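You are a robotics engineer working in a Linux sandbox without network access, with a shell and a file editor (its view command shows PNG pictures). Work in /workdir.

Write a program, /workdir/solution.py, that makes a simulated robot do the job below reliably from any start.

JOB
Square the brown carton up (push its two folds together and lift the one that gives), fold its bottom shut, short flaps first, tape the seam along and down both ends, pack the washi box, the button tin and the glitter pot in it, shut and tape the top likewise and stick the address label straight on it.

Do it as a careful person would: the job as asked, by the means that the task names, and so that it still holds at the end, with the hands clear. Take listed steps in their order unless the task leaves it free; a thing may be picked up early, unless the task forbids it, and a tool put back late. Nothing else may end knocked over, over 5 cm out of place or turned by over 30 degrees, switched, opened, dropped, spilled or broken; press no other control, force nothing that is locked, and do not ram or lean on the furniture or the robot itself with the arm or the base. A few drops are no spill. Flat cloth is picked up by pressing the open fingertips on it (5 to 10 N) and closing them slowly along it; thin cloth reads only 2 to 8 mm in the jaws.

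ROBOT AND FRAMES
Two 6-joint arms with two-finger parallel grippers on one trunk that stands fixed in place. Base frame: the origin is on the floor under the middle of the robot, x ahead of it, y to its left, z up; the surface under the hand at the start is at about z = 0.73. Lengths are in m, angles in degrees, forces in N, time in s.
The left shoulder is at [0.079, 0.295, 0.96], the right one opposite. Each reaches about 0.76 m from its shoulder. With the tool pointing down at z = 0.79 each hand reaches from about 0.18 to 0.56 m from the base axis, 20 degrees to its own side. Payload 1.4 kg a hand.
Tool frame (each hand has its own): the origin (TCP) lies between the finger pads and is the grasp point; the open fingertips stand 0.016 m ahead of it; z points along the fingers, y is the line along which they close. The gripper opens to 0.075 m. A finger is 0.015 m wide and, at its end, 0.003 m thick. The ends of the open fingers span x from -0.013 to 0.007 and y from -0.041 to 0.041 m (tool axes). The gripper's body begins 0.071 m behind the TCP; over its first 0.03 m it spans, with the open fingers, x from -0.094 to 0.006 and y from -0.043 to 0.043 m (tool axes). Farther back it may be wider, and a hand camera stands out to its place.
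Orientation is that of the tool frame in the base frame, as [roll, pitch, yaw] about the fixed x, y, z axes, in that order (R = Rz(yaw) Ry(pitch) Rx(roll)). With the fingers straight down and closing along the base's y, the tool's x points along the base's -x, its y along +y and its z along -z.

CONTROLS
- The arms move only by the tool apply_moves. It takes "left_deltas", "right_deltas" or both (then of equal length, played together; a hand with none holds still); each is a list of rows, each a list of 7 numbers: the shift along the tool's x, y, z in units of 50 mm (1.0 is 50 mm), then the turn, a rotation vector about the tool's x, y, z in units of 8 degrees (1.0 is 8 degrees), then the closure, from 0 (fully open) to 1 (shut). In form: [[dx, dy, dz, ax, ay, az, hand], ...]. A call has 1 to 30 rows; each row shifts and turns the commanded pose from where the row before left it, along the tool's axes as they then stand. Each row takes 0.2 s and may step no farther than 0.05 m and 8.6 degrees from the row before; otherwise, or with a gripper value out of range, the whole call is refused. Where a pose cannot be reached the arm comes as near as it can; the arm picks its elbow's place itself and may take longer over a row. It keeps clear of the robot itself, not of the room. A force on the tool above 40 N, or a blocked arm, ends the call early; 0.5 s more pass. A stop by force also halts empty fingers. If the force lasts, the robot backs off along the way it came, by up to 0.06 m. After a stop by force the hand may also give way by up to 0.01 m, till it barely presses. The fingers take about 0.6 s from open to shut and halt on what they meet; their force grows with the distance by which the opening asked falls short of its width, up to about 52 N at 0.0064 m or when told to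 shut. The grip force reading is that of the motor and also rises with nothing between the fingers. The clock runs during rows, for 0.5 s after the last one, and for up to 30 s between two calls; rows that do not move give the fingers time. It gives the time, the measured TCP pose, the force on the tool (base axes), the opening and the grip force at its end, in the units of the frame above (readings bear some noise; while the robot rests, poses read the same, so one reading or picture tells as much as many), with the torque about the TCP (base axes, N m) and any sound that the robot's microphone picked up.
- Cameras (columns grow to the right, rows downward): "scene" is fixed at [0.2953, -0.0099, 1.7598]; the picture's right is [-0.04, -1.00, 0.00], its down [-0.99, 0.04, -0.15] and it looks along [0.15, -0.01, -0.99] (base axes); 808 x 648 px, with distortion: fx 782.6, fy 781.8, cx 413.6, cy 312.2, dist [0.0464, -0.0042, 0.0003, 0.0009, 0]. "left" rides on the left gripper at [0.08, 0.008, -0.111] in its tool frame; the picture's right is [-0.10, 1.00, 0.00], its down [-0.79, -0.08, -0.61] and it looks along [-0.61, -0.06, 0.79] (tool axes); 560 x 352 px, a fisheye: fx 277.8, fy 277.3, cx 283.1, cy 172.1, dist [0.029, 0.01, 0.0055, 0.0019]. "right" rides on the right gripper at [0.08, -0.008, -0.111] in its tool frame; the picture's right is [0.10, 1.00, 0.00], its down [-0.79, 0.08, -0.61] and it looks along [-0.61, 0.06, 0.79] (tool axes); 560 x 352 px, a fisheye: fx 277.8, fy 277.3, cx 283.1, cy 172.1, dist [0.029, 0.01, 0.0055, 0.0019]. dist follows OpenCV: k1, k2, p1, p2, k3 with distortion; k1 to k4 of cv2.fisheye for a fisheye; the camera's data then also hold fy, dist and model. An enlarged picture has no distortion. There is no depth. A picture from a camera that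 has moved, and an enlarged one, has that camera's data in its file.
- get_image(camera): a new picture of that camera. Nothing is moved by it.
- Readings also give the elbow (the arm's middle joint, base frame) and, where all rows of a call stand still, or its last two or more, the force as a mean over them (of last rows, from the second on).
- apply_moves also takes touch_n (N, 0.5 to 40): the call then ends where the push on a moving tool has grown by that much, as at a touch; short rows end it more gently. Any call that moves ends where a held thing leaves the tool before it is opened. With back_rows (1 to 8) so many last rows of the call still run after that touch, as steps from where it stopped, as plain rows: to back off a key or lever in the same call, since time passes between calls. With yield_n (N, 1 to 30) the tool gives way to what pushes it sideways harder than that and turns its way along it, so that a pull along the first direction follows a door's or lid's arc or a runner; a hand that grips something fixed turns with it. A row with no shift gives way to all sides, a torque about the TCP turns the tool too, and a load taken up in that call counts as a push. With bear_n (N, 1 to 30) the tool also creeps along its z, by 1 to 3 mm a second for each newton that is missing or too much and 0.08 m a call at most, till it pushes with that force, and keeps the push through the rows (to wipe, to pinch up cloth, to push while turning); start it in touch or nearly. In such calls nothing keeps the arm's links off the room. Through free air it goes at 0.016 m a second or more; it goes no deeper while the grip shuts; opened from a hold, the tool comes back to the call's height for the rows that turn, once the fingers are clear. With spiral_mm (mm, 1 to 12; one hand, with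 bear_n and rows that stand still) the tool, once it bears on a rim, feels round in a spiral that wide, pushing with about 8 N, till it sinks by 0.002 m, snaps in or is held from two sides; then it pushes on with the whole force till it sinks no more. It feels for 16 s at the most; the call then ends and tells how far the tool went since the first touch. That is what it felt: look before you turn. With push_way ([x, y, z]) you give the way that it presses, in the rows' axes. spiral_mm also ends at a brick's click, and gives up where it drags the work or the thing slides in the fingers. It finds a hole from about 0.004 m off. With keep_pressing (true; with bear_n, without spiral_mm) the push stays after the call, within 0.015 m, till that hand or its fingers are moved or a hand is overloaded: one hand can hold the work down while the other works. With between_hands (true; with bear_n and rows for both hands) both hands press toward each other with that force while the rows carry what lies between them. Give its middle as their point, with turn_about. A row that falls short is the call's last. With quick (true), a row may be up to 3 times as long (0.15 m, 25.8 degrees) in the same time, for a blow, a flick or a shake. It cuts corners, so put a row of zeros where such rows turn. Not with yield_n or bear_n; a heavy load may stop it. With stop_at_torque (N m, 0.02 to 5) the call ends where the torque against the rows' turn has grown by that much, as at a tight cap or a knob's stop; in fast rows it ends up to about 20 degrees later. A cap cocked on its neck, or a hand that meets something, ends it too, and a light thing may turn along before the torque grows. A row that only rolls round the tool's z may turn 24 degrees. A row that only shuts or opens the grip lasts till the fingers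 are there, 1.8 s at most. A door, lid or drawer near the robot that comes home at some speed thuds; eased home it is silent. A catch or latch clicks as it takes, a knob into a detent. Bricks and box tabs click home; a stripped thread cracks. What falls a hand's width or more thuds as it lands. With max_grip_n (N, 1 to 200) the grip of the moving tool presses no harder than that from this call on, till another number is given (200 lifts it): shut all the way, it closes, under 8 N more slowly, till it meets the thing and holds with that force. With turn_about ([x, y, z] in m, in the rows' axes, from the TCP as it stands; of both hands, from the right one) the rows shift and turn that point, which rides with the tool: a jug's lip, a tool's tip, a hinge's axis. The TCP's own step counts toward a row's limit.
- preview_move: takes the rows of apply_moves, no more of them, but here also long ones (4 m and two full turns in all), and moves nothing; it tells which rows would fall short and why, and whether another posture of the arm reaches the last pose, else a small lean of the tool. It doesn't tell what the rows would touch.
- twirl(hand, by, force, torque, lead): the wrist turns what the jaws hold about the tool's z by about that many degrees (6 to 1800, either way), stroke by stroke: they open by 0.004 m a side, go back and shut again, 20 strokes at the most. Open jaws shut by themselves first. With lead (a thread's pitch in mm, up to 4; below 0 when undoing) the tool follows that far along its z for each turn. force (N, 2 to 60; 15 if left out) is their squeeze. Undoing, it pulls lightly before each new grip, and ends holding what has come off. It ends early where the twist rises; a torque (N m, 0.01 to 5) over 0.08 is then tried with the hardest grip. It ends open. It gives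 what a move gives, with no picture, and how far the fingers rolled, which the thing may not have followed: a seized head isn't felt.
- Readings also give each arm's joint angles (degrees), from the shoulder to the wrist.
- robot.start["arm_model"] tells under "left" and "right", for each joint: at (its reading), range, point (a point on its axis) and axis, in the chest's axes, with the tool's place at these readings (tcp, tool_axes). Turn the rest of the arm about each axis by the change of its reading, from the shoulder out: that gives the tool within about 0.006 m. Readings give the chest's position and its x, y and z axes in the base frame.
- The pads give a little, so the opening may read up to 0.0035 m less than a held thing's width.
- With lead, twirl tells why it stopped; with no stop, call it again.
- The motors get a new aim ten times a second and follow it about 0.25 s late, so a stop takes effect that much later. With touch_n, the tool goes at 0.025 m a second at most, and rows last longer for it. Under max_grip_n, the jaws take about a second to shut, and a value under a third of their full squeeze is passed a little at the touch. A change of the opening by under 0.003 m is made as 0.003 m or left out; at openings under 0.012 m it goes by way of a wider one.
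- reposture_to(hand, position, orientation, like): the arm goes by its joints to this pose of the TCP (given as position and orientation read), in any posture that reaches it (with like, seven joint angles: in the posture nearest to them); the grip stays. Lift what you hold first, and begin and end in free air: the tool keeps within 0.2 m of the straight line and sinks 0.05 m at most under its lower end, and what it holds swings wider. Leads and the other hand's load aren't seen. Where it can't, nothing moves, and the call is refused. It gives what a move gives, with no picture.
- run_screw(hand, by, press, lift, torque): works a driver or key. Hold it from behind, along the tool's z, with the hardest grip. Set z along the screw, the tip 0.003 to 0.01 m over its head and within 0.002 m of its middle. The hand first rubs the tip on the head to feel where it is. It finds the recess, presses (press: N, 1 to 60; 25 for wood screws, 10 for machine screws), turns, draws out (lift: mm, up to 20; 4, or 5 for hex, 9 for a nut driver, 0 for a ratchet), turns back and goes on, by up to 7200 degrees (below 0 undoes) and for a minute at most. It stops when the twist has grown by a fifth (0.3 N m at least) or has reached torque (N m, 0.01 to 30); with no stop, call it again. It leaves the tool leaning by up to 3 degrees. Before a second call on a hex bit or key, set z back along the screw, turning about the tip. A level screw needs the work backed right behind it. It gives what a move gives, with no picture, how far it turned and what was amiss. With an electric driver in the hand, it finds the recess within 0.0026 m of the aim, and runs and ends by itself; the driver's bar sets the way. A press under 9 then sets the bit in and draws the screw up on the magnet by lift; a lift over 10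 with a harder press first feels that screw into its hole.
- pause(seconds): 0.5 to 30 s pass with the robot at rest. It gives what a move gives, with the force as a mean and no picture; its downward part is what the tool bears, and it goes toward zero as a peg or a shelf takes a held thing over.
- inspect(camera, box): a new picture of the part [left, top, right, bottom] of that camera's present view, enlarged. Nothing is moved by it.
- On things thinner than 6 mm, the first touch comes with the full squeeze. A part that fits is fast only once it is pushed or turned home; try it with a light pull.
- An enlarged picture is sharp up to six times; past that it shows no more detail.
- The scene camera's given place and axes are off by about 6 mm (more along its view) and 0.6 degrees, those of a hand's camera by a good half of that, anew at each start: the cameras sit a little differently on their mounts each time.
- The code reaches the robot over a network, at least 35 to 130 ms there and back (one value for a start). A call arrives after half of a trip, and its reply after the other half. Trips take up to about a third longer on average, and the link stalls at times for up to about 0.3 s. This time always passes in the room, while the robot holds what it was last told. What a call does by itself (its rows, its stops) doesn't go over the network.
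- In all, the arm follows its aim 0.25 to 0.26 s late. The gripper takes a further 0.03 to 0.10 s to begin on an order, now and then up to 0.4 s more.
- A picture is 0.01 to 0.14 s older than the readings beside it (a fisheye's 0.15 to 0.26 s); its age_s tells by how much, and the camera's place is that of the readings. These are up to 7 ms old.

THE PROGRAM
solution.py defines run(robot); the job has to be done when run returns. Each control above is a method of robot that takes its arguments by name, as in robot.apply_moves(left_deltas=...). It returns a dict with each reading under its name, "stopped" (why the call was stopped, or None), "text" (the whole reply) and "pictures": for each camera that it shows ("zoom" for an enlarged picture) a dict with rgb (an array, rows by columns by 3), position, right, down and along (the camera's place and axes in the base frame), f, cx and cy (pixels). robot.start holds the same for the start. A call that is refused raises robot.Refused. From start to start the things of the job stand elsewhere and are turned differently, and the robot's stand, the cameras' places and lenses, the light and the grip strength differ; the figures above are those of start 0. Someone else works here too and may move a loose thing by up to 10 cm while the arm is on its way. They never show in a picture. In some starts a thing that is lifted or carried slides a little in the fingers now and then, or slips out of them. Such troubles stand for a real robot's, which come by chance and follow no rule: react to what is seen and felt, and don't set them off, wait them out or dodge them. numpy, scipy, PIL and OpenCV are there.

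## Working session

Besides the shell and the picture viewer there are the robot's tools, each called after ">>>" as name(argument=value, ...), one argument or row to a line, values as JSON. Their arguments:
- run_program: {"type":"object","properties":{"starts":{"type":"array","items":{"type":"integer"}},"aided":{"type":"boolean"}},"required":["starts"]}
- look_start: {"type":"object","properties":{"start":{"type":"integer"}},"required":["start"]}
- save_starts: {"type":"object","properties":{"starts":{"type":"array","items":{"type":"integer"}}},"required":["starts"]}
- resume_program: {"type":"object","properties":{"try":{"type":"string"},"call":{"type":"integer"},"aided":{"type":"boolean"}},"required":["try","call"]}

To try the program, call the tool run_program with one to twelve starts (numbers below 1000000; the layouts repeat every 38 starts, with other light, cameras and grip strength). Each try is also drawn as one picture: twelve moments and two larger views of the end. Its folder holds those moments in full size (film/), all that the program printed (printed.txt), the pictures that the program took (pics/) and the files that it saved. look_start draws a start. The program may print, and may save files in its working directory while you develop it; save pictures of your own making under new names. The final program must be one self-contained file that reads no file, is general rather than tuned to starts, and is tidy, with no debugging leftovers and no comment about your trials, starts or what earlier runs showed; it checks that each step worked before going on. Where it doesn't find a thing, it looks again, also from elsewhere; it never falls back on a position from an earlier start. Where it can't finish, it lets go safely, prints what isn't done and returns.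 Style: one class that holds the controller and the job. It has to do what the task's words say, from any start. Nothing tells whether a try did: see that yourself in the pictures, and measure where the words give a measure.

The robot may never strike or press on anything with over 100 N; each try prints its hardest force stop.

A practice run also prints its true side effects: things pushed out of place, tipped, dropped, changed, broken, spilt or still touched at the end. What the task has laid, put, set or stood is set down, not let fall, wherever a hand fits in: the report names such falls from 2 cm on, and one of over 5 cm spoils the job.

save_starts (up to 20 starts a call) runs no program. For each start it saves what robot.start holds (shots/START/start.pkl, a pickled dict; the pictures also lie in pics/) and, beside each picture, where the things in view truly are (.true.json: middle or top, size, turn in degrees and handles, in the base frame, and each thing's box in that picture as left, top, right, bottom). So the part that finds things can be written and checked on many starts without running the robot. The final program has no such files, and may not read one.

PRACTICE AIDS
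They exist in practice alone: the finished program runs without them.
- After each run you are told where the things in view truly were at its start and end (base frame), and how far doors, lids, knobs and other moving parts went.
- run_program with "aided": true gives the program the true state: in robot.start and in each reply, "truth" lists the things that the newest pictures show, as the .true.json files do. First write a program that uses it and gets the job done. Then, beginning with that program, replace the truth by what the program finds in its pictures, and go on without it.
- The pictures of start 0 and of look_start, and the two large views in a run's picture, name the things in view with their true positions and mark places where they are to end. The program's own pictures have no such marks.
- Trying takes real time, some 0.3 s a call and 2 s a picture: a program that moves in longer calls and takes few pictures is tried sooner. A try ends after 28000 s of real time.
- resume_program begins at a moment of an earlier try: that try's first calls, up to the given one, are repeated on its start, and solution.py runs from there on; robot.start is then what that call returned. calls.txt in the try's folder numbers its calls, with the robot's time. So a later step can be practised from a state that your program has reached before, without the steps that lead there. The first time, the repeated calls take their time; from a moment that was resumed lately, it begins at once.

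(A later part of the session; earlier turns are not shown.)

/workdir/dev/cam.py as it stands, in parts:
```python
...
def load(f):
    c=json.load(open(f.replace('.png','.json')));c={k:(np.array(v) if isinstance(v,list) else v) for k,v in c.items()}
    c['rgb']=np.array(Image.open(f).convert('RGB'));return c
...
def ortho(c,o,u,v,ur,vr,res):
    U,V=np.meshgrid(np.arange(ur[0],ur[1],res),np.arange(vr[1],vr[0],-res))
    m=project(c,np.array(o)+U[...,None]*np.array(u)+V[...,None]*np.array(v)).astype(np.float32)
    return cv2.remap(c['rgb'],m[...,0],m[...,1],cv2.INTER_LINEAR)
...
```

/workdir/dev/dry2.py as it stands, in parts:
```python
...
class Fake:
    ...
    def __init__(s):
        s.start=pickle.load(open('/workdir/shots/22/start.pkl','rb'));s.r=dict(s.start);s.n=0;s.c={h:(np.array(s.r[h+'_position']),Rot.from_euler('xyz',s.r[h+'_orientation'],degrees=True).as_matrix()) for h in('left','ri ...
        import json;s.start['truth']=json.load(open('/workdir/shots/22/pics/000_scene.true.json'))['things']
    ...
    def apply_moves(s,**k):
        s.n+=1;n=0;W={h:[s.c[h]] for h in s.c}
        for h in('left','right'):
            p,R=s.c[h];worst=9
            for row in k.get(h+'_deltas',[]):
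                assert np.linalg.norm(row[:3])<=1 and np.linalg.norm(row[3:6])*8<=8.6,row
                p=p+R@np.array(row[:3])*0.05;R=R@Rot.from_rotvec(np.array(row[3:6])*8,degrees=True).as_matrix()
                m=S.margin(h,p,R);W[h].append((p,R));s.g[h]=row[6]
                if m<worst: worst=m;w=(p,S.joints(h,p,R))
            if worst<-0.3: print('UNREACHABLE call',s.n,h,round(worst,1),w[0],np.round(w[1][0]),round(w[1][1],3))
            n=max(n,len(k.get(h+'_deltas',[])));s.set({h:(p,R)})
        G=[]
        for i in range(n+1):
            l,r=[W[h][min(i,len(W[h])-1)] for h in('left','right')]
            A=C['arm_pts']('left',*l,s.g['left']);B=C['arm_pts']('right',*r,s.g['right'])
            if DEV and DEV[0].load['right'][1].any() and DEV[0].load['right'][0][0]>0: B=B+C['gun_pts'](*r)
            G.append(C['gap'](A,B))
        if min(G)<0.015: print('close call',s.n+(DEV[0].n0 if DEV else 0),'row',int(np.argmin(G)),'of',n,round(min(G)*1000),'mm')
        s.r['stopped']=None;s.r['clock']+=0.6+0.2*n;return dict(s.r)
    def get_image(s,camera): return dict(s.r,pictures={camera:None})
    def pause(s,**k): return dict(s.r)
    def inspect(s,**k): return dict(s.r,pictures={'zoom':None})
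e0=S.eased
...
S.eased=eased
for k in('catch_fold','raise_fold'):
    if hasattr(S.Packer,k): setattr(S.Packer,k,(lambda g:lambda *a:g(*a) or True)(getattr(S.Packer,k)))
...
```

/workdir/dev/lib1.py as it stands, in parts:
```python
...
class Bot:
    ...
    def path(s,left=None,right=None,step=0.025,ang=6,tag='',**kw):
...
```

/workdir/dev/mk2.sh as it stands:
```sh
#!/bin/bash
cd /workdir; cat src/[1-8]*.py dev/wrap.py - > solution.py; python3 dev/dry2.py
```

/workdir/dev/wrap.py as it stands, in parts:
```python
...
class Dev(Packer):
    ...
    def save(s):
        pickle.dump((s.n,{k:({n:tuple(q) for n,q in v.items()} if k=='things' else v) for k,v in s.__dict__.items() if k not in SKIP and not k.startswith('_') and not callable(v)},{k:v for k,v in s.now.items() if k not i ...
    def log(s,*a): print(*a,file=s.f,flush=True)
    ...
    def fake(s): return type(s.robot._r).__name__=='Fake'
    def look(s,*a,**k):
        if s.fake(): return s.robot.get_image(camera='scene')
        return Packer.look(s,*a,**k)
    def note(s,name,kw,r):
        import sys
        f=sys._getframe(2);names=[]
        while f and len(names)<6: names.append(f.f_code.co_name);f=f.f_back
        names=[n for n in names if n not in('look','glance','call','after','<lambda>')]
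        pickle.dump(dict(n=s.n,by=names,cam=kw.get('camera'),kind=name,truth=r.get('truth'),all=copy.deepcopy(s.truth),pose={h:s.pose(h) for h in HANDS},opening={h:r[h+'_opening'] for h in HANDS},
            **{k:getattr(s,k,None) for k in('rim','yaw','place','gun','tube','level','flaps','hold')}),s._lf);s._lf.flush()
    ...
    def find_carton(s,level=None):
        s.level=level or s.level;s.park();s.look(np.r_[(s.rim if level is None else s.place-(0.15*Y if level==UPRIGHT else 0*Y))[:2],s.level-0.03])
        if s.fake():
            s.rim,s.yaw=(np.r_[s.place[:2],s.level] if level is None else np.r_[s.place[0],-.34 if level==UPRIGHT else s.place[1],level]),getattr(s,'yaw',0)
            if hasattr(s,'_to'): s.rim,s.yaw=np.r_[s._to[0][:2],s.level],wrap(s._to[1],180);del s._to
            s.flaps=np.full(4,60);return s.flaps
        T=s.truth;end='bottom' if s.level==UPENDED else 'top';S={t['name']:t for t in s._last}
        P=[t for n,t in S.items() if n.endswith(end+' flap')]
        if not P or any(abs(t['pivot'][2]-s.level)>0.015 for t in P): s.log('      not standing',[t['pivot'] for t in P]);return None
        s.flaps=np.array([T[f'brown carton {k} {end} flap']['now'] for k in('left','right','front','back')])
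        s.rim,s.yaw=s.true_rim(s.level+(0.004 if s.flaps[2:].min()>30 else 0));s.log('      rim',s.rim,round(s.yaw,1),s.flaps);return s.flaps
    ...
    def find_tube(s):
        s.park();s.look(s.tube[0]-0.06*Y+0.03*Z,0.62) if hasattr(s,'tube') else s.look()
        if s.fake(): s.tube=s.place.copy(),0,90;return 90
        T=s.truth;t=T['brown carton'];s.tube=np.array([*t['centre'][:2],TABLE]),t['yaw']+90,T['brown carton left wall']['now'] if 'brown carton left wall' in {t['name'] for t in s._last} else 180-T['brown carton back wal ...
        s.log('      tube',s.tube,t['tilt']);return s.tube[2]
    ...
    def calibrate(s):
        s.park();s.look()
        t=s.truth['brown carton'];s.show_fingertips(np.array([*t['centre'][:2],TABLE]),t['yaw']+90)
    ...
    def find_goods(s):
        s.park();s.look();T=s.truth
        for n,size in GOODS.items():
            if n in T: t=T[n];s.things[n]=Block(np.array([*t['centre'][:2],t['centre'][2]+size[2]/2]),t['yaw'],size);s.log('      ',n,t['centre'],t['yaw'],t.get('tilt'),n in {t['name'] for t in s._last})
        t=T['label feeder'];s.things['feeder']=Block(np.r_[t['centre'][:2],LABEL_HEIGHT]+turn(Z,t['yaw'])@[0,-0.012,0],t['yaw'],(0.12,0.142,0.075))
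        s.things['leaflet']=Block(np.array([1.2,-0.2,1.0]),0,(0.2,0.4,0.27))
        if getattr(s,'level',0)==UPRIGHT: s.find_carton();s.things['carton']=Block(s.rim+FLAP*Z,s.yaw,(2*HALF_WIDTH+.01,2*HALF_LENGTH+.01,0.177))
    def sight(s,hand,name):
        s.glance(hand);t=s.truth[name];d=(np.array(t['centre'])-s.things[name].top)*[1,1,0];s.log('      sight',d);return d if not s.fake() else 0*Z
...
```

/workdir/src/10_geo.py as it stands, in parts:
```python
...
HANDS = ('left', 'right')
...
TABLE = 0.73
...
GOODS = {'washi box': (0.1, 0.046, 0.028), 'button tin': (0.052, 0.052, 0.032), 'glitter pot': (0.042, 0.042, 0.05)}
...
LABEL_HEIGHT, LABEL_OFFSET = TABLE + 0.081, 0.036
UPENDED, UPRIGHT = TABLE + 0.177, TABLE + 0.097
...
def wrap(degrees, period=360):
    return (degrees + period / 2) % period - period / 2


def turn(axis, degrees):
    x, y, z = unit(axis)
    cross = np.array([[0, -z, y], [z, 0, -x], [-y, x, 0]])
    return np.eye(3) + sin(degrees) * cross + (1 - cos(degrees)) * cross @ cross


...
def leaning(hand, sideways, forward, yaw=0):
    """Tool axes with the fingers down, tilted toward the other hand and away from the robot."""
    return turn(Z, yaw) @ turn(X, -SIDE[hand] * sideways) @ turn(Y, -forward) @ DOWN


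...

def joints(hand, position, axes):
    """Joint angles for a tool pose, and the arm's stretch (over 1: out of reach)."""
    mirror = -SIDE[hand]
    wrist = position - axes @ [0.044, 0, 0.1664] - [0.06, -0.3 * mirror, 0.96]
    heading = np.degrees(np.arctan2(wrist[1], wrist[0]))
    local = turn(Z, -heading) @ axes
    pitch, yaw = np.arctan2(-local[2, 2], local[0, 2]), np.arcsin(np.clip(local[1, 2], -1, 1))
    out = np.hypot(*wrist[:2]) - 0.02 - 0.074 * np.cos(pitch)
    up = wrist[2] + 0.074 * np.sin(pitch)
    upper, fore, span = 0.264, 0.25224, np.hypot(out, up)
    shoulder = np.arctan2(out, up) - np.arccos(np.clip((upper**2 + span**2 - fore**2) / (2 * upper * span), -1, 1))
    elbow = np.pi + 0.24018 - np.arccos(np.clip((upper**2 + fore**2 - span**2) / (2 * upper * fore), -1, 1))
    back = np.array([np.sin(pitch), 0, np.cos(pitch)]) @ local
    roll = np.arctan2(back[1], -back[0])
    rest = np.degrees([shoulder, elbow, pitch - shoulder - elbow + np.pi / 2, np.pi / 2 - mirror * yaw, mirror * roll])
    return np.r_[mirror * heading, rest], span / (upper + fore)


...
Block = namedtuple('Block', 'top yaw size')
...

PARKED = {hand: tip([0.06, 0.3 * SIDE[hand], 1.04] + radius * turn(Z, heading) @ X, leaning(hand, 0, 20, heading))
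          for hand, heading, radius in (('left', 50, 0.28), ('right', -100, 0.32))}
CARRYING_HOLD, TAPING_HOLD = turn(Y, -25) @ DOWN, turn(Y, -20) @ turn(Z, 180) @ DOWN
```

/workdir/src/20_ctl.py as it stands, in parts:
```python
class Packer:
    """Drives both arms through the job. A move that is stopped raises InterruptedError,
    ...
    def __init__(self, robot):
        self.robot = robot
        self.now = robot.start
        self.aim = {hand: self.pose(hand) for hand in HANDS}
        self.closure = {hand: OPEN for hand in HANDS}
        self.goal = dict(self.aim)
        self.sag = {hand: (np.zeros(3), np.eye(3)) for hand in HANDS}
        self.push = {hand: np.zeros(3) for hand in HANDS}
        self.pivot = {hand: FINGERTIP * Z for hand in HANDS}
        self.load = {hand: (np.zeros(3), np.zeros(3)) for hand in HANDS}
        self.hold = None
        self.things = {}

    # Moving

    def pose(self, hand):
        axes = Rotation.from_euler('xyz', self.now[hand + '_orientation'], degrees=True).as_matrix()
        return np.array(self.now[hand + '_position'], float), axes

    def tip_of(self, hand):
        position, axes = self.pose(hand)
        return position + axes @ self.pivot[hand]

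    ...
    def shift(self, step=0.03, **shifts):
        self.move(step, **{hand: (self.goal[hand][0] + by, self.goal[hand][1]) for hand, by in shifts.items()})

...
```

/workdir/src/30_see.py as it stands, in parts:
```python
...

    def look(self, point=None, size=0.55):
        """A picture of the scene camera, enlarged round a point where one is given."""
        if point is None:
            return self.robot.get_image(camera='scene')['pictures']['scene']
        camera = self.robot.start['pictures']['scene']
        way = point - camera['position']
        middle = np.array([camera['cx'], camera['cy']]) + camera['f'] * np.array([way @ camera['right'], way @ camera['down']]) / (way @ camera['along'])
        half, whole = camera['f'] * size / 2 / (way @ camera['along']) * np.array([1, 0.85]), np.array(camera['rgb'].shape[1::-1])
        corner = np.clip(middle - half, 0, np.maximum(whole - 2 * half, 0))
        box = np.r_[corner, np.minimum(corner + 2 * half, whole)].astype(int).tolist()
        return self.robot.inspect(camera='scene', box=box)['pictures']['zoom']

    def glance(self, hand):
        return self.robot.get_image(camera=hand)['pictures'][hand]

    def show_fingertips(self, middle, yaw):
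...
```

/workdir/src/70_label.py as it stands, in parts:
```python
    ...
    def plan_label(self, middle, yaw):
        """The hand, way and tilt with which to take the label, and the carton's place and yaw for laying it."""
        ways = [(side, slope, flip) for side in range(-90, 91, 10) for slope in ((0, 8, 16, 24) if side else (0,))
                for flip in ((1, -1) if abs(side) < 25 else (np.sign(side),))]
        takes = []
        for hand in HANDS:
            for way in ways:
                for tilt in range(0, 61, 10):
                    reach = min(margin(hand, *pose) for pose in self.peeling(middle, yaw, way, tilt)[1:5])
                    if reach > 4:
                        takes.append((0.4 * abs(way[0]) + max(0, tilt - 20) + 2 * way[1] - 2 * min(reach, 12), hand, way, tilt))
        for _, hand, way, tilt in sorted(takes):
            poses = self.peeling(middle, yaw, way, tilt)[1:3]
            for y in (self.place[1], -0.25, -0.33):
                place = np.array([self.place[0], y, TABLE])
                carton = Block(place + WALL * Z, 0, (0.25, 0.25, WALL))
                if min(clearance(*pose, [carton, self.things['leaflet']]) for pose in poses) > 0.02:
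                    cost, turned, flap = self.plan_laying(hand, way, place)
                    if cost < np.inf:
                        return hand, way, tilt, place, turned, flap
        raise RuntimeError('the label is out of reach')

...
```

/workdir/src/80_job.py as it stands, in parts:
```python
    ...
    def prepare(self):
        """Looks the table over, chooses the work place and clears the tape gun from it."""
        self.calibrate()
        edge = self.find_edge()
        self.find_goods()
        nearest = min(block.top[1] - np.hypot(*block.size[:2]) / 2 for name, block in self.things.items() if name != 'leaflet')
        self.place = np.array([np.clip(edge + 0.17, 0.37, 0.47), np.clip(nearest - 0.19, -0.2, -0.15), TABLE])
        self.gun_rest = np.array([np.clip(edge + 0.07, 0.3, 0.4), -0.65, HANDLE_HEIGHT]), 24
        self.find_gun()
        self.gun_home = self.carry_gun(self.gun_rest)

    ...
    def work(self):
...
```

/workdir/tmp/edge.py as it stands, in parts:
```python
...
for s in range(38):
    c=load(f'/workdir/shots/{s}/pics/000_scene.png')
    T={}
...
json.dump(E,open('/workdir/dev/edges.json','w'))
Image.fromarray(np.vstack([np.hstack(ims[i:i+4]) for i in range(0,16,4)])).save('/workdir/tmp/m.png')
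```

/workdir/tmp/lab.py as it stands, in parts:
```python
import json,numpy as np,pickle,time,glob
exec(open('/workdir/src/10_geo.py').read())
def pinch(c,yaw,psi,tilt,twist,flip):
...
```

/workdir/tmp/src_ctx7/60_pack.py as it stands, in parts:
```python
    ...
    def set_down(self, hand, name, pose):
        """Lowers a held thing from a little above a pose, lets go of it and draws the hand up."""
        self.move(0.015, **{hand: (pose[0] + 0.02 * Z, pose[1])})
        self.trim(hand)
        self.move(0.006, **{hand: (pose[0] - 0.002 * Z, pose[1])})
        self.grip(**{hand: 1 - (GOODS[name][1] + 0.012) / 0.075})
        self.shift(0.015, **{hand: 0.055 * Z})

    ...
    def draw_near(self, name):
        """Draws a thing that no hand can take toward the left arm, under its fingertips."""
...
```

```bash
cd /workdir && cat > src/15_vis.py <<'E'


def project(camera, points):
    way = np.asarray(points, float) - camera['position']
    x, y, z = (way @ camera[axis] for axis in ('right', 'down', 'along'))
    k, z = camera.get('dist'), np.maximum(z, 0.01)
    if camera.get('model') == 'fisheye':
        radius = np.hypot(x, y) + 1e-9
        angle = np.arctan2(radius, z)
        scale = angle * np.polyval([*k[::-1], 1], angle**2) / radius
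    else:
        square = (x * x + y * y) / z**2
        scale = (1 if k is None else 1 + k[0] * square + k[1] * square**2) / z
    return np.stack([camera['cx'] + camera['f'] * scale * x, camera['cy'] + camera.get('fy', camera['f']) * scale * y], axis=-1)


def sample(camera, image, points):
    """The values of an image where a grid of points shows in it, NaN outside of it."""
    pixels = project(camera, points).astype(np.float32)
    return cv2.remap(image, pixels[..., 0], pixels[..., 1], cv2.INTER_LINEAR, borderValue=(np.nan,) * 3)


def grid(xs, ys, z):
    return np.stack(np.broadcast_arrays(xs[:, None], ys[None], z), axis=-1)


def tints(rgb):
    """For each pixel, the logarithms of red over green, of green over blue, and of green."""
    red, green, blue = cv2.split(np.log(cv2.GaussianBlur(rgb.astype(np.float32), (0, 0), 0.8) + 4))
    return cv2.merge([red - green, green - blue, green])


def table_tint(camera):
    seen = sample(camera, tints(camera['rgb']), grid(np.arange(0.37, 0.72, 0.005), np.arange(-0.7, 0.42, 0.005), TABLE))
    seen = seen[seen[..., 2] > np.nanpercentile(seen[..., 2], 90) - 0.6]
    tint = np.median(seen, axis=0)
    for _ in range(8):
        tint = np.median(seen[np.linalg.norm(seen[:, :2] - tint[:2], axis=1) < 0.08], axis=0)
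    return tint


def steps(profile, width):
    """For each place of a profile, the mean of the values after it less that of the ones before."""
    return ndimage.correlate1d(profile, np.repeat([-1, 1], width) / width, mode='nearest')


def find_room(camera):
    """The table's front edge, and the wall and the standing leaflet as blocks."""
    xs, ys = np.arange(0.1, 1.0, 0.004), np.arange(-0.5, 0.7, 0.004)
    seen = sample(camera, camera['tints'], grid(xs, ys, TABLE))
    warmth, light = seen[..., 0] + seen[..., 1], seen[..., 2]
    rise = np.nan_to_num(steps(light.T, 3).T.clip(-0.2, 0.2) * (ndimage.shift(warmth, (-3, 0), order=0) > -0.1))
    edge = xs[np.argmax(rise[:, ys < 0.4].sum(axis=1) * (xs > 0.16) * (xs < 0.42))]
    fall = -np.nan_to_num(steps(warmth, 3)).clip(-0.15, 0.15)[(xs > edge) & (xs < edge + 0.6)].sum(axis=0) * (ys > 0.38)
    wall = ys[np.argmax(fall)] if fall.max() > 3 else 0.42
    white = ndimage.binary_opening((warmth < -0.14) & (light > -0.25) & (xs > edge + 0.3)[:, None] & (ys < wall - 0.25), np.ones((5, 5)))
    parts, _ = ndimage.label(ndimage.binary_closing(white, np.ones((5, 5))))
    rows, columns = np.nonzero(parts == np.argmax(np.bincount(parts.ravel())[1:]) + 1)
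    foot = rows < rows.min() + 25
    left = columns[foot].max()
    front = xs[rows[foot & (columns > left - 40)].min()]
    return edge, (Block(np.array([0.5, wall + 0.06, 1.5]), 0, (1.5, 0.2, 1)),
                  Block(np.array([front + 0.12, ys[left] - 0.21, TABLE + 0.28]), 0, (0.22, 0.42, 0.28)))
E
cat > tmp/t.py <<'E'
import sys,json,glob
sys.path.insert(0,'dev');import cam
from PIL import Image
exec(open('src/10_geo.py').read());exec(open('src/15_vis.py').read())
ims=[];res=0.005;ur=(-0.7,0.55);vr=(0.1,0.95)
for s in range(38):
    c=cam.load(f'shots/{s}/pics/000_scene.png');c['tints']=tints(c['rgb'])-table_tint(c)
    e,(w,l)=find_room(c);print(s,round(e,3),round(w.top[1]-.06,3),l.top[:2].round(2),end=' | ')
    im=cam.ortho(c,[0,0,0.73],[0,-1,0],[1,0,0],ur,vr,res);im=np.clip(im*(170/np.exp(table_tint(c)[2])),0,255).astype(np.uint8)
    px=lambda p:(int((-p[1]-ur[0])/res),int((vr[1]-p[0])/res))
    cv2.line(im,px((e,0.7)),px((e,0.3)),(255,0,0));cv2.line(im,px((e,-0.4)),px((e,-0.55)),(255,0,0));cv2.line(im,px((0.1,w.top[1]-.06)),px((.3,w.top[1]-.06)),(255,0,0));cv2.line(im,px((0.8,w.top[1]-.06)),px((.95,w.top[1]-.06)),(255,0,0))
    cv2.rectangle(im,px(l.top+[.11,.21,0]),px(l.top-[.11,.21,0]),(0,0,255));cv2.putText(im,str(s),(2,14),0,0.5,(255,255,0));ims.append(im)
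ims+=[ims[0]*0]*4
Image.fromarray(np.vstack([np.hstack(ims[i:i+7]) for i in range(0,42,7)])).save('tmp/m.png')
E
python3 tmp/t.py
```

```text
0 0.312 0.524 [ 0.83 -0.09] | 1 0.216 0.516 [ 0.75 -0.12] | 2 0.344 0.448 [ 0.85 -0.23] | 3 0.364 0.424 [ 0.89 -0.33] | 4 0.364 0.448 [ 0.94 -0.18] | 5 0.192 0.424 [ 0.72 -0.18] | 6 0.344 0.42 [ 0.8  -0.13] | 7 0.308 0.42 [ 0.9  -0.17] | 8 0.34 0.496 [ 0.87 -0.26] | 9 0.34 0.42 [ 0.86 -0.26] | 10 0.296 0.572 [ 0.85 -0.08] | 11 0.256 0.564 [0.79 0.05] | 12 0.24 0.412 [ 0.74 -0.2 ] | 13 0.26 0.444 [ 0.76 -0.55] | 14 0.356 0.42 [ 0.94 -0.15] | 15 0.236 0.472 [ 0.74 -0.16] | 16 0.196 0.468 [ 0.77 -0.17] | 17 0.252 0.42 [ 0.76 -0.21] | 18 0.296 0.488 [ 0.89 -0.11] | 19 0.344 0.416 [ 0.85 -0.27] | 20 0.252 0.48 [ 0.77 -0.11] | 21 0.204 0.42 [ 0.73 -0.26] | 22 0.356 0.52 [ 0.9  -0.15] | 23 0.288 0.428 [ 0.79 -0.25] | 24 0.26 0.456 [ 0.78 -0.25] | 25 0.304 0.42 [ 0.86 -0.07] | 26 0.3 0.576 [0.87 0.01] | 27 0.304 0.42 [ 0.83 -0.27] | 28 0.3 0.42 [ 0.84 -0.22] | 29 0.256 0.468 [ 0.83 -0.05] | 30 0.308 0.544 [ 0.9  -0.07] | 31 0.316 0.42 [ 0.86 -0.1 ] | 32 0.268 0.46 [ 0.77 -0.14] | 33 0.352 0.42 [ 0.87 -0.17] | 34 0.308 0.416 [ 0.91 -0.19] | 35 0.16 0.472 [ 0.86 -0.2 ] | 36 0.256 0.42 [ 0.72 -0.17] | 37 0.2 0.6 [ 0.68 -0.03] | 
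```

View /workdir/tmp/m.png

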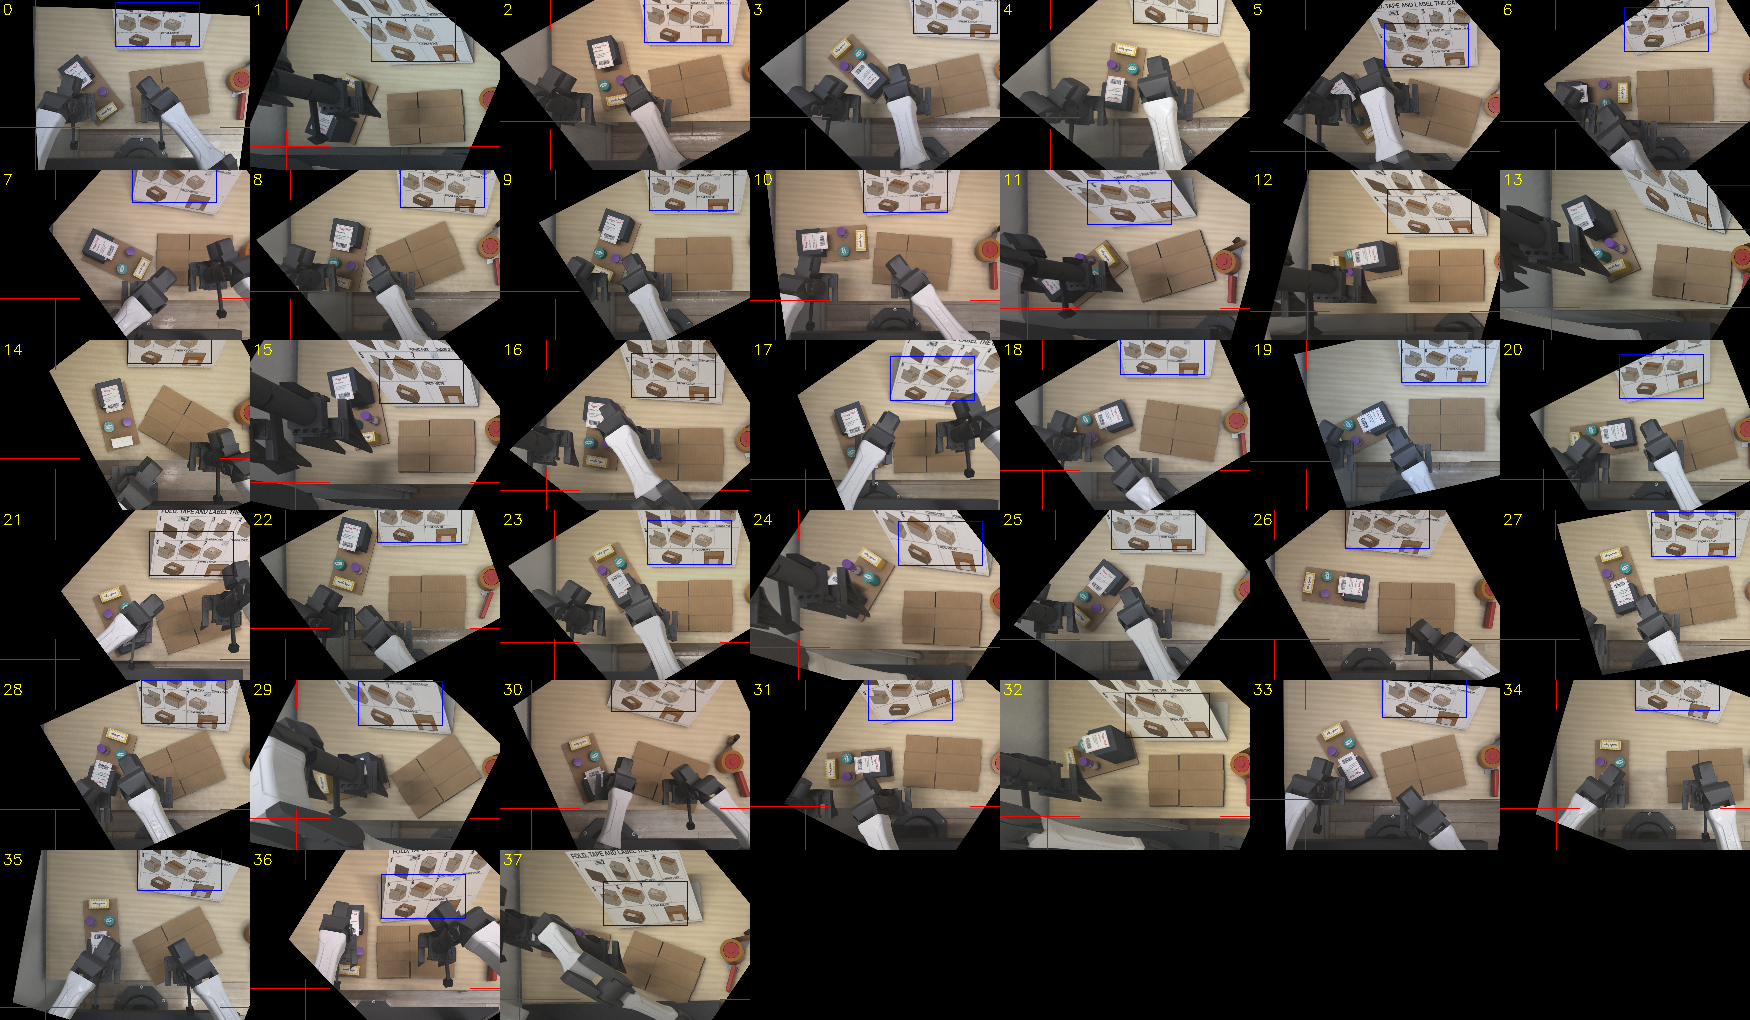

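```bash
cd /workdir && python3 - <<'E'
s=open('src/15_vis.py').read()
a=s.index("    fall = ")
s=s[:a]+'''    wood = (abs(warmth) < 0.09) & (light > -0.5) & (xs > edge)[:, None]
    wall = max(0.41, ys[wood.sum(axis=0) > 10].max())
    white = (warmth < -0.15) & (light > -0.45) & (abs(xs - edge - 0.45) < 0.13)[:, None] & (ys < wall - 0.25)
    parts, _ = ndimage.label(ndimage.binary_opening(white, np.ones((3, 3))))
    rows, columns = np.nonzero(parts == np.argmax(np.bincount(parts.ravel())[1:]) + 1)
    hull = cv2.approxPolyDP(cv2.convexHull(np.float32([xs[rows], ys[columns]]).T.copy()), 0.008, True)[:, 0]
    left, right = max(zip(hull, np.roll(hull, -1, axis=0)), key=lambda ends: ends[0][1] - ends[1][1])
    yaw = np.degrees(np.arctan2(right[0] - left[0], left[1] - right[1]))
    leaflet = Block(np.r_[left, TABLE + 0.28] + turn(Z, yaw) @ [0.12, -0.21, 0], yaw, (0.22, 0.42, 0.28))
    return edge, Block(np.array([0.5, wall + 0.06, 1.5]), 0, (1.5, 0.2, 1)), leaflet
'''
open('src/15_vis.py','w').write(s)
s=open('tmp/t.py').read()
s=s.replace("e,(w,l)=","e,w,l=").replace("cv2.rectangle(im,px(l.top+[.11,.21,0]),px(l.top-[.11,.21,0]),(0,0,255))","cv2.polylines(im,[np.array([px(l.top+turn(Z,l.yaw)@[a*.11,b*.21,0]) for a,b in((1,1),(1,-1),(-1,-1),(-1,1))])],True,(0,0,255))").replace("l.top[:2].round(2),","")
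s=s.replace("ims+=[ims[0]*0]*4","ims+=[cv2.resize(cam.load('shots/14/pics/000_scene.png')['rgb'][y:y+170,x:x+250],(250,170)) for x,y in((200,400),(300,450))]+[ims[0]*0]*2")
open('tmp/t.py','w').write(s)
E
python3 tmp/t.py
```

```text
0 0.312 0.524 | 1 0.216 0.512 | 2 0.344 0.44 | 3 0.364 0.42 | 4 0.364 0.448 | 5 0.192 0.41 | 6 0.344 0.46 | 7 0.308 0.432 | 8 0.34 0.492 | 9 0.34 0.42 | 10 0.296 0.572 | 11 0.256 0.556 | 12 0.24 0.41 | 13 0.26 0.444 | 14 0.356 0.436 | 15 0.236 0.46 | 16 0.196 0.464 | 17 0.252 0.448 | 18 0.296 0.484 | 19 0.344 0.416 | 20 0.252 0.476 | 21 0.204 0.41 | 22 0.356 0.516 | 23 0.288 0.42 | 24 0.26 0.452 | 25 0.304 0.464 | 26 0.3 0.576 | 27 0.304 0.41 | 28 0.3 0.48 | 29 0.256 0.46 | 30 0.308 0.54 | 31 0.316 0.42 | 32 0.268 0.456 | 33 0.352 0.532 | 34 0.308 0.416 | 35 0.16 0.468 | 36 0.256 0.488 | 37 0.2 0.596 | 
```

View /workdir/tmp/m.png

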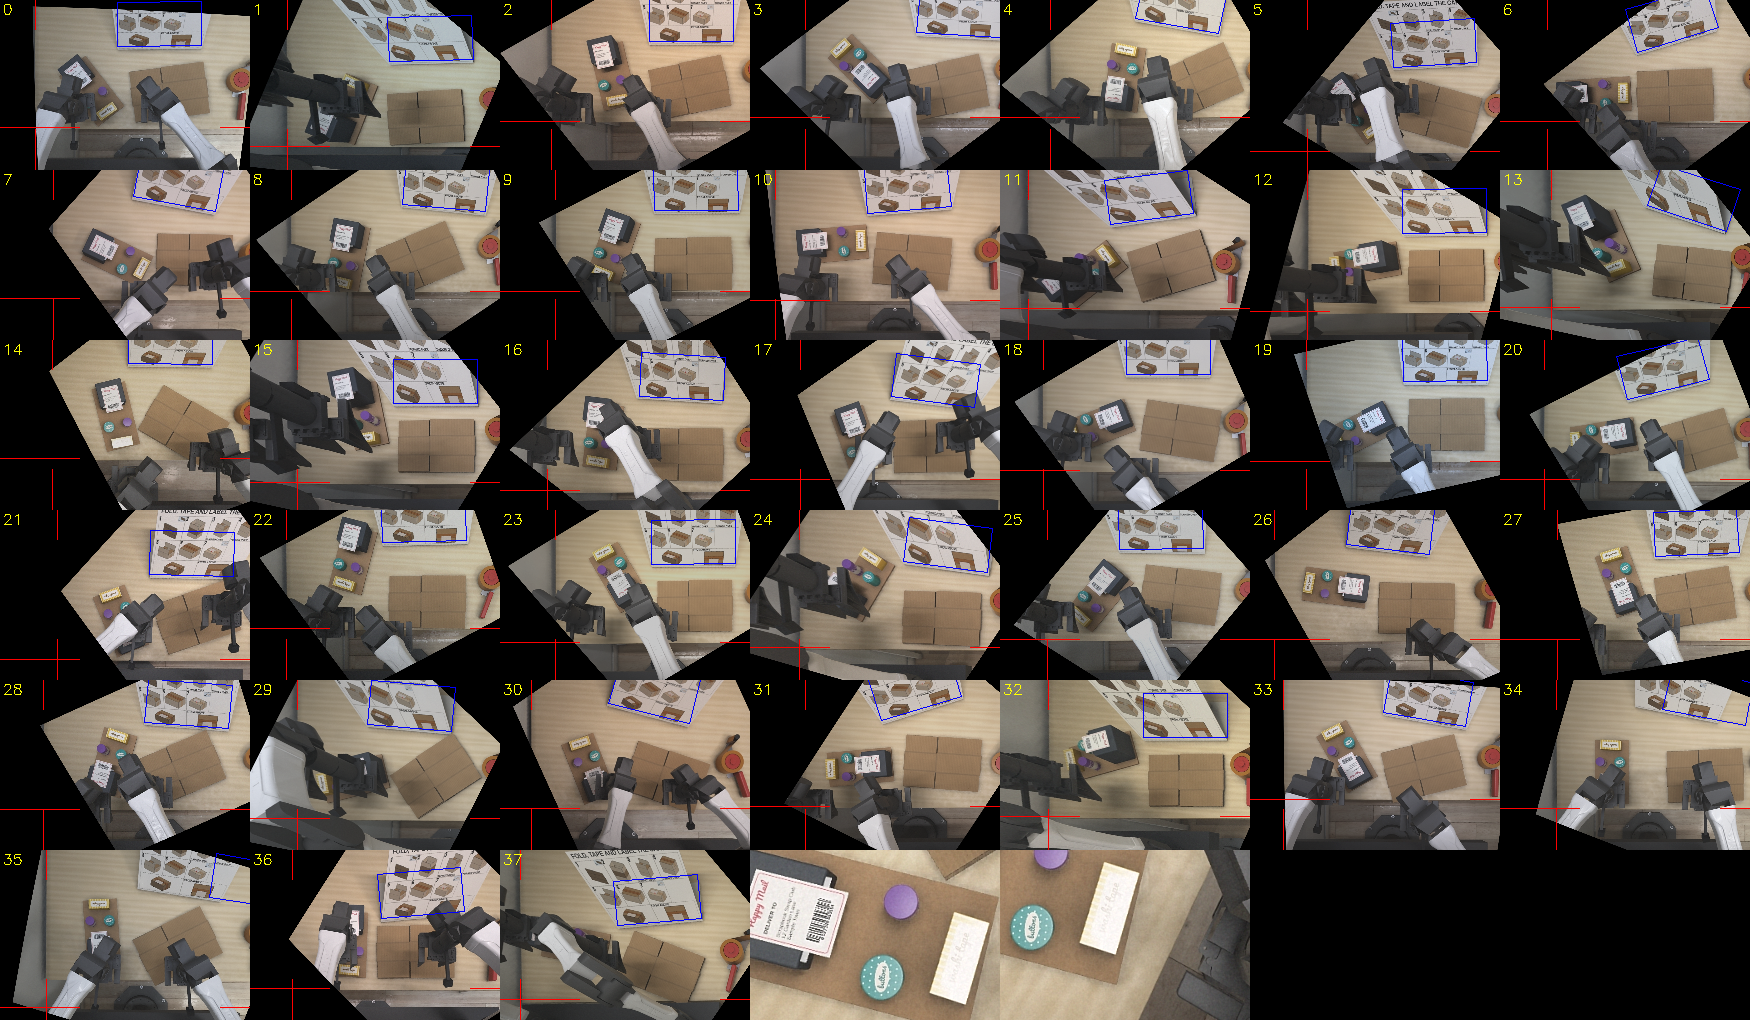

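```bash
cd /workdir && python3 - <<'E'
def sub(f,a,b,n=1):
    s=open(f).read();assert a in s,(f,a);open(f,'w').write(s.replace(a,b,n))
sub('src/15_vis.py','(abs(xs - edge - 0.45) < 0.13)','(abs(xs - edge - 0.475) < 0.155)')
sub('src/10_geo.py',"leaning(hand, 0, 20, heading))\n          for hand, heading, radius in (('left', 50, 0.28), ('right', -100, 0.32))}","leaning(hand, 0, 35, heading))\n          for hand, heading, radius in (('left', -3, 0.22), ('right', -100, 0.3))}")
sub('src/80_job.py',"""        self.calibrate()
        edge = self.find_edge()
        self.find_goods()
        nearest = min(block.top[1] - np.hypot(*block.size[:2]) / 2 for name, block in self.things.items() if name != 'leaflet')
""","""        self.calibrate()
        edge, self.things['wall'], self.things['leaflet'] = find_room(self.look())
        self.find_goods()
        nearest = min(self.things[name].top[1] - np.hypot(*self.things[name].size[:2]) / 2 for name in (*GOODS, 'feeder'))
""")
sub('src/70_label.py',"[carton, self.things['leaflet']]","[carton, self.things['leaflet'], self.things['wall']]")
sub('src/30_see.py',"""        if point is None:
            return self.robot.get_image(camera='scene')['pictures']['scene']
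""","""        if point is None:
            return self.develop('scene', self.robot.get_image(camera='scene')['pictures']['scene'])
""")
sub('src/30_see.py',"return self.robot.inspect(camera='scene', box=box)['pictures']['zoom']","return self.develop('scene', self.robot.inspect(camera='scene', box=box)['pictures']['zoom'])")
sub('src/30_see.py',"return self.robot.get_image(camera=hand)['pictures'][hand]","return self.develop(hand, self.robot.get_image(camera=hand)['pictures'][hand])")
sub('src/30_see.py',"    def look(self","""    def develop(self, name, picture):
        \"\"\"Adds to a picture its tints, as they differ from that of the table.\"\"\"
        camera = dict(picture, **{key: np.array(picture[key], float) for key in ('position', 'right', 'down', 'along')})
        if name not in self.wood:
            self.wood[name] = table_tint(camera if name == 'scene' else self.robot.start['pictures'][name])
        return dict(camera, tints=tints(camera['rgb']) - self.wood[name])

    def look(self""")
sub('src/20_ctl.py',"        self.things = {}\n","        self.things = {}\n        self.wood = {}\n")
w='dev/wrap.py'
sub(w,"opening={h:r[h+'_opening'] for h in HANDS}","opening={h:s.now[h+'_opening'] for h in HANDS}")
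sub(w,"        s.things['leaflet']=Block(np.array([1.2,-0.2,1.0]),0,(0.2,0.4,0.27))\n","")
sub(w,"""    def look(s,*a,**k):
        if s.fake(): return s.robot.get_image(camera='scene')
        return Packer.look(s,*a,**k)
""","")
sub(w,"if getattr(s,'level',0)==UPRIGHT: s.find_carton();","if s.fake() and getattr(s,'_in',0): s.things.update(s._in)\n        if getattr(s,'level',0)==UPRIGHT: s.find_carton();")
sub(w,"    def sight(s,hand,name):","""    def set_down(s,hand,name,pose):
        Packer.set_down(s,hand,name,pose)
        if s.fake(): s.__dict__.setdefault('_in',{})[name]=Block(np.r_[pose[0][:2],TABLE+GOODS[name][2]],np.degrees(np.arctan2(*pose[1][[1,0],0])),GOODS[name])
    def sight(s,hand,name):""")
d='dev/dry2.py'
s=open(d).read()
s=s.replace("shots/22/","shots/'+os.environ.get('S','22')+'/")
s=s.replace("pictures={camera:None}","pictures=s.start['pictures']").replace("pictures={'zoom':None}","pictures={'zoom':s.start['pictures']['scene']}")
s=s.replace("s.r['stopped']=None;","s.r['right_opening']=0.022;s.r['stopped']=None;")
s=s.replace("import json;s.start['truth']=json.load(open('/workdir/shots/'+os.environ.get('S','22')+'/pics/000_scene.true.json'))['things']","import json;s.start['truth']=sum((json.load(open('/workdir/shots/'+os.environ.get('S','22')+f'/pics/000_{k}.true.json'))['things'] for k in('left','right','scene')),[]);s.r.pop('truth',0)")
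s=s.replace("for k in('catch_fold','raise_fold'):","for k in('catch_fold','raise_fold','take'):")
open(d,'w').write(s)
E
cat > tmp/main.py <<'E'
def run(robot):
    b=Dev(robot);b.work()
E
time dev/mk2.sh < tmp/main.py
```

```text
Traceback (most recent call last):
  File "/workdir/dev/dry2.py", line 49, in <module>
    f=Fake();S.run(f);print('dry ok',f.n,'calls',round(f.r['clock']),'s')
             ~~~~~^^^
  File "/workdir/solution.py", line 1214, in run
    b=Dev(robot);b.work()
                 ~~~~~~^^
  File "/workdir/solution.py", line 1049, in work
    steps[0]()
    ~~~~~~~~^^
  File "/workdir/solution.py", line 994, in prepare
    self.find_goods()
    ~~~~~~~~~~~~~~~^^
  File "/workdir/solution.py", line 1196, in find_goods
    t=T['label feeder'];s.things['feeder']=Block(np.r_[t['centre'][:2],LABEL_HEIGHT]+turn(Z,t['yaw'])@[0,-0.012,0],t['yaw'],(0.12,0.142,0.075))
      ~^^^^^^^^^^^^^^^^
KeyError: 'label feeder'

real	0m0.936s
user	0m0.959s
sys	0m0.137s
```

```bash
cd /workdir && python3 - <<'E'
s=open('dev/wrap.py').read()
s=s.replace("t=T['label feeder'];s.things['feeder']=Block(np.r_[t['centre'][:2],LABEL_HEIGHT]+turn(Z,t['yaw'])@[0,-0.012,0]","t=T['address label'];s.things['feeder']=Block(np.r_[t['centre'][:2],LABEL_HEIGHT]+turn(Z,t['yaw'])@[0,0.014,0]")
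open('dev/wrap.py','w').write(s)
E
time dev/mk2.sh < tmp/main.py; for s in 0 4 21 30 35 37; do echo == $s; S=$s python3 dev/dry2.py 2>&1 | tail -7 | cut -c1-150; done
```

```text
eased call 45 right 6 [-24.  70.  14. 104.  72. -25.] 1.001
eased call 78 right 4 [ 23.  63.  14.  96.  93. -67.] 1.014
eased call 81 right 6 [ 24.  56.  14. 100.  95. -66.] 1.027
eased call 198 left 6 [43. 85. 14. 44. 72. 54.] 1.028
eased call 198 left 6 [43. 85. 14. 44. 72. 54.] 1.028
eased call 199 right 5 [-36.  83.  14.  98.  51. -36.] 1.036
eased call 199 right 19 [-37.  70.  14. 112.  51. -38.] 1.114
Stopped because there is no room for the washi box beside the carton. Not done: pack goods, close top, stick label, put gun back
dry ok 202 calls 426 s
== 0
eased call 81 right 6 [ 24.  56.  14. 100.  95. -66.] 1.027
eased call 198 left 6 [43. 85. 14. 44. 72. 54.] 1.028
eased call 198 left 6 [43. 85. 14. 44. 72. 54.] 1.028
eased call 199 right 5 [-36.  83.  14.  98.  51. -36.] 1.036
eased call 199 right 19 [-37.  70.  14. 112.  51. -38.] 1.114
Stopped because there is no room for the washi box beside the carton. Not done: pack goods, close top, stick label, put gun back
dry ok 202 calls 426 s
== 4
eased call 90 left 10 [40. 59. 14. 78. 80. 47.] 1.075
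eased call 198 left 6 [43. 85. 14. 44. 72. 54.] 1.028
eased call 198 left 6 [43. 85. 14. 44. 72. 54.] 1.028
eased call 199 right 5 [-36.  83.  14.  98.  51. -36.] 1.036
eased call 199 right 19 [-37.  70.  14. 112.  51. -38.] 1.114
Stopped because the washi box is not in the carton. Not done: pack goods, close top, stick label, put gun back
dry ok 257 calls 549 s
== 21
eased call 197 right 12 [-44.  60.  29. 111.  53. -46.] 0.991
Stopped because there is no room for the washi box beside the carton. Not done: pack goods, close top, stick label, put gun back
dry ok 200 calls 415 s
== 30
  File "/workdir/solution.py", line 992, in prepare
    self.calibrate()
    ~~~~~~~~~~~~~~^^
  File "/workdir/solution.py", line 1162, in calibrate
    t=s.truth['brown carton'];s.show_fingertips(np.array([*t['centre'][:2],TABLE]),t['yaw']+90)
      ~~~~~~~^^^^^^^^^^^^^^^^
KeyError: 'brown carton'
== 35
eased call 197 right 12 [-44.  59.  33. 110.  53. -47.] 0.986
Stopped because the washi box is not in the carton. Not done: pack goods, close top, stick label, put gun back
dry ok 248 calls 514 s
== 37
eased call 197 right 12 [-44.  59.  33. 110.  53. -47.] 0.986
Stopped because there is no room for the washi box beside the carton. Not done: pack goods, close top, stick label, put gun back
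dry ok 200 calls 417 s
real	0m4.893s
user	0m4.991s
sys	0m0.097s
```

```bash
cd /workdir && python3 - <<'E'
s=open('dev/wrap.py').read()
s=s.replace("(np.r_[s.place[:2],s.level] if level is None else","(s.rim if level is None else")
s=s.replace("t=s.truth['brown carton'];s.show_fingertips(","t=s.truth.get('brown carton',{'centre':[.45,-.1],'yaw':-90});s.show_fingertips(")
s=s.replace("""        T=s.truth;t=T['brown carton'];s.tube""","""        T=s.truth;t=T['brown carton'];s.tube""")
s=s.replace("    def sight(s,hand,name):","""    def draw_near(s,name):
        s.log('      draw near',name);Packer.draw_near(s,name)
        if s.fake(): print('draw',name);s.__dict__.setdefault('_in',{})[name]=s.things[name]._replace(top=s.tip_of('left')-0.05*Z)
    def plan_label(s,*a):
        r=Packer.plan_label(s,*a);s.log('      label plan',r)
        if s.fake(): print('label',r)
        return r
    def sight(s,hand,name):""")
open('dev/wrap.py','w').write(s)
E
time dev/mk2.sh < tmp/main.py;  for s in $(seq 0 37); do echo == $s $(S=$s python3 dev/dry2.py 2>&1 | grep -v "^eased" | tail -7 | cut -c1-130 | sed 's/array//g; s/np.float64//g; s/np.int64//g; s/Not done.*//'); done
```

```text
eased call 45 right 6 [-24.  70.  14. 104.  72. -25.] 1.001
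eased call 78 right 4 [ 23.  63.  14.  96.  93. -67.] 1.014
eased call 81 right 6 [ 24.  56.  14. 100.  95. -66.] 1.027
eased call 198 left 6 [43. 85. 14. 44. 72. 54.] 1.028
eased call 198 left 6 [43. 85. 14. 44. 72. 54.] 1.028
eased call 199 right 5 [-36.  83.  14.  98.  51. -36.] 1.036
eased call 199 right 19 [-37.  70.  14. 112.  51. -38.] 1.114
eased call 209 left 6 [51. 63. 14. 84. 97. 20.] 1.034
eased call 260 right 6 [-12.  42.  55.  93.  72.  61.] 0.937
eased call 279 left 8 [ 48.  63.  14.  79.  69. -38.] 1.05
eased call 306 right 8 [-36.  75.  14. 100.  45. -32.] 1.046
label ('left', (0, 0, -1), 10, array([ 0.47, -0.15,  0.73]), np.float64(210.0), 1)
dry ok 468 calls 985 s
== 0 label ('left', (0, 0, -1), 10, ([ 0.47, -0.15, 0.73]), (210.0), 1) dry ok 468 calls 984 s
== 1 label ('right', (-40, 0, (-1)), 20, ([ 0.386, -0.25 , 0.73 ]), (15.0), (-1)) dry ok 475 calls 995 s
== 2 label ('left', (0, 0, -1), 10, ([ 0.47 , -0.153, 0.73 ]), (210.0), 1) dry ok 469 calls 993 s
== 3 draw washi box draw washi box draw washi box draw washi box draw washi box Stopped because the washi box is not in the carton. dry ok 250 calls 517 s
== 4 draw washi box draw washi box Stopped because the label is out of reach. dry ok 433 calls 900 s
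== 5 label ('left', (0, 0, -1), 20, ([ 0.37 , -0.175, 0.73 ]), (210.0), -1) dry ok 419 calls 890 s
== 6 label ('right', (-10, 0, -1), 20, ([ 0.47 , -0.176, 0.73 ]), (345.0), -1) dry ok 471 calls 996 s
== 7 label ('left', (-20, 0, -1), 20, ([ 0.47, -0.25, 0.73]), (210.0), 1) dry ok 452 calls 965 s
== 8 label ('right', (0, 0, -1), 0, ([ 0.47, -0.15, 0.73]), (330.0), -1) dry ok 470 calls 996 s
== 9 label ('left', (0, 0, -1), 20, ([ 0.47 , -0.172, 0.73 ]), (210.0), 1) dry ok 468 calls 979 s
== 10 label ('left', (-30, 0, (-1)), 20, ([ 0.466, -0.15 , 0.73 ]), (240.0), (-1)) dry ok 475 calls 1002 s
== 11 label ('right', (-20, 0, -1), 10, ([ 0.426, -0.15 , 0.73 ]), (345.0), -1) dry ok 471 calls 986 s
== 12 label ('left', (20, 0, 1), 20, ([ 0.41, -0.2 , 0.73]), (195.0), -1) dry ok 458 calls 940 s
== 13 label ('left', (0, 0, -1), 10, ([ 0.43, -0.25, 0.73]), (210.0), -1) dry ok 481 calls 1011 s
== 14 label ('left', (0, 0, -1), 10, ([ 0.47, -0.15, 0.73]), (210.0), 1) dry ok 469 calls 992 s
== 15 label ('left', (0, 0, -1), 10, ([ 0.406, -0.15 , 0.73 ]), (210.0), 1) dry ok 466 calls 969 s
== 16 label ('right', (0, 0, -1), 0, ([ 0.37, -0.15, 0.73]), (360.0), -1) dry ok 467 calls 968 s
== 17 label ('left', (0, 0, -1), 10, ([ 0.422, -0.15 , 0.73 ]), (210.0), 1) dry ok 451 calls 953 s
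== 18 label ('left', (0, 0, 1), 20, ([ 0.466, -0.172, 0.73 ]), (195.0), -1) dry ok 461 calls 964 s
== 19 label ('left', (0, 0, -1), 10, ([ 0.47, -0.2 , 0.73]), (210.0), 1) dry ok 468 calls 976 s
== 20 label ('left', (0, 0, 1), 20, ([ 0.422, -0.19 , 0.73 ]), (195.0), -1) dry ok 457 calls 942 s
== 21 label ('left', (50, 0, (1)), 30, ([ 0.374, -0.2 , 0.73 ]), (180.0), (1)) dry ok 448 calls 920 s
== 22 label ('left', (0, 0, -1), 10, ([ 0.47, -0.15, 0.73]), (210.0), 1) dry ok 468 calls 985 s
== 23 draw washi box draw washi box draw washi box draw washi box draw washi box Stopped because the washi box is not in the carton. dry ok 261 calls 539 s
== 24 draw washi box draw washi box draw washi box label ('right', (-70, 24, (-1)), 30, ([ 0.43 , -0.192, 0.73 ]), (30.0), (-1)) dry ok 488 calls 1023 s
== 25 label ('left', (0, 0, -1), 20, ([ 0.47, -0.15, 0.73]), (210.0), 1) dry ok 468 calls 982 s
== 26 label ('left', (30, 0, (1)), 20, ([ 0.47, -0.15, 0.73]), (195.0), (1)) dry ok 461 calls 971 s
== 27 draw washi box draw washi box draw washi box draw washi box draw washi box Stopped because the washi box is not in the carton. dry ok 260 calls 537 s
== 28 draw washi box draw washi box draw washi box draw washi box draw washi box Stopped because the washi box is not in the carton. dry ok 250 calls 526 s
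== 29 label ('left', (30, 0, (1)), 20, ([ 0.426, -0.179, 0.73 ]), (195.0), (1)) dry ok 459 calls 950 s
== 30 draw washi box draw washi box label ('left', (60, 0, (1)), 60, ([ 0.47, -0.15, 0.73]), (180.0), (1)) dry ok 482 calls 1018 s
== 31 label ('left', (0, 0, 1), 30, ([ 0.47, -0.2 , 0.73]), (195.0), -1) dry ok 461 calls 961 s
== 32 label ('left', (30, 0, (1)), 20, ([ 0.438, -0.172, 0.73 ]), (195.0), (1)) dry ok 461 calls 959 s
== 33 draw washi box draw washi box label ('left', (60, 0, (1)), 50, ([ 0.47, -0.15, 0.73]), (180.0), (1)) dry ok 483 calls 1020 s
== 34 draw washi box draw washi box Stopped because the label is out of reach. dry ok 431 calls 897 s
== 35 draw washi box draw washi box draw washi box Stopped because the label is out of reach. dry ok 435 calls 883 s
== 36 label ('right', (0, 0, -1), 0, ([ 0.426, -0.15 , 0.73 ]), (330.0), -1) dry ok 471 calls 987 s
== 37 label ('left', (-10, 0, -1), 20, ([ 0.37, -0.15, 0.73]), (210.0), 1) dry ok 465 calls 957 s
real	0m13.285s
user	0m13.198s
sys	0m0.288s
```

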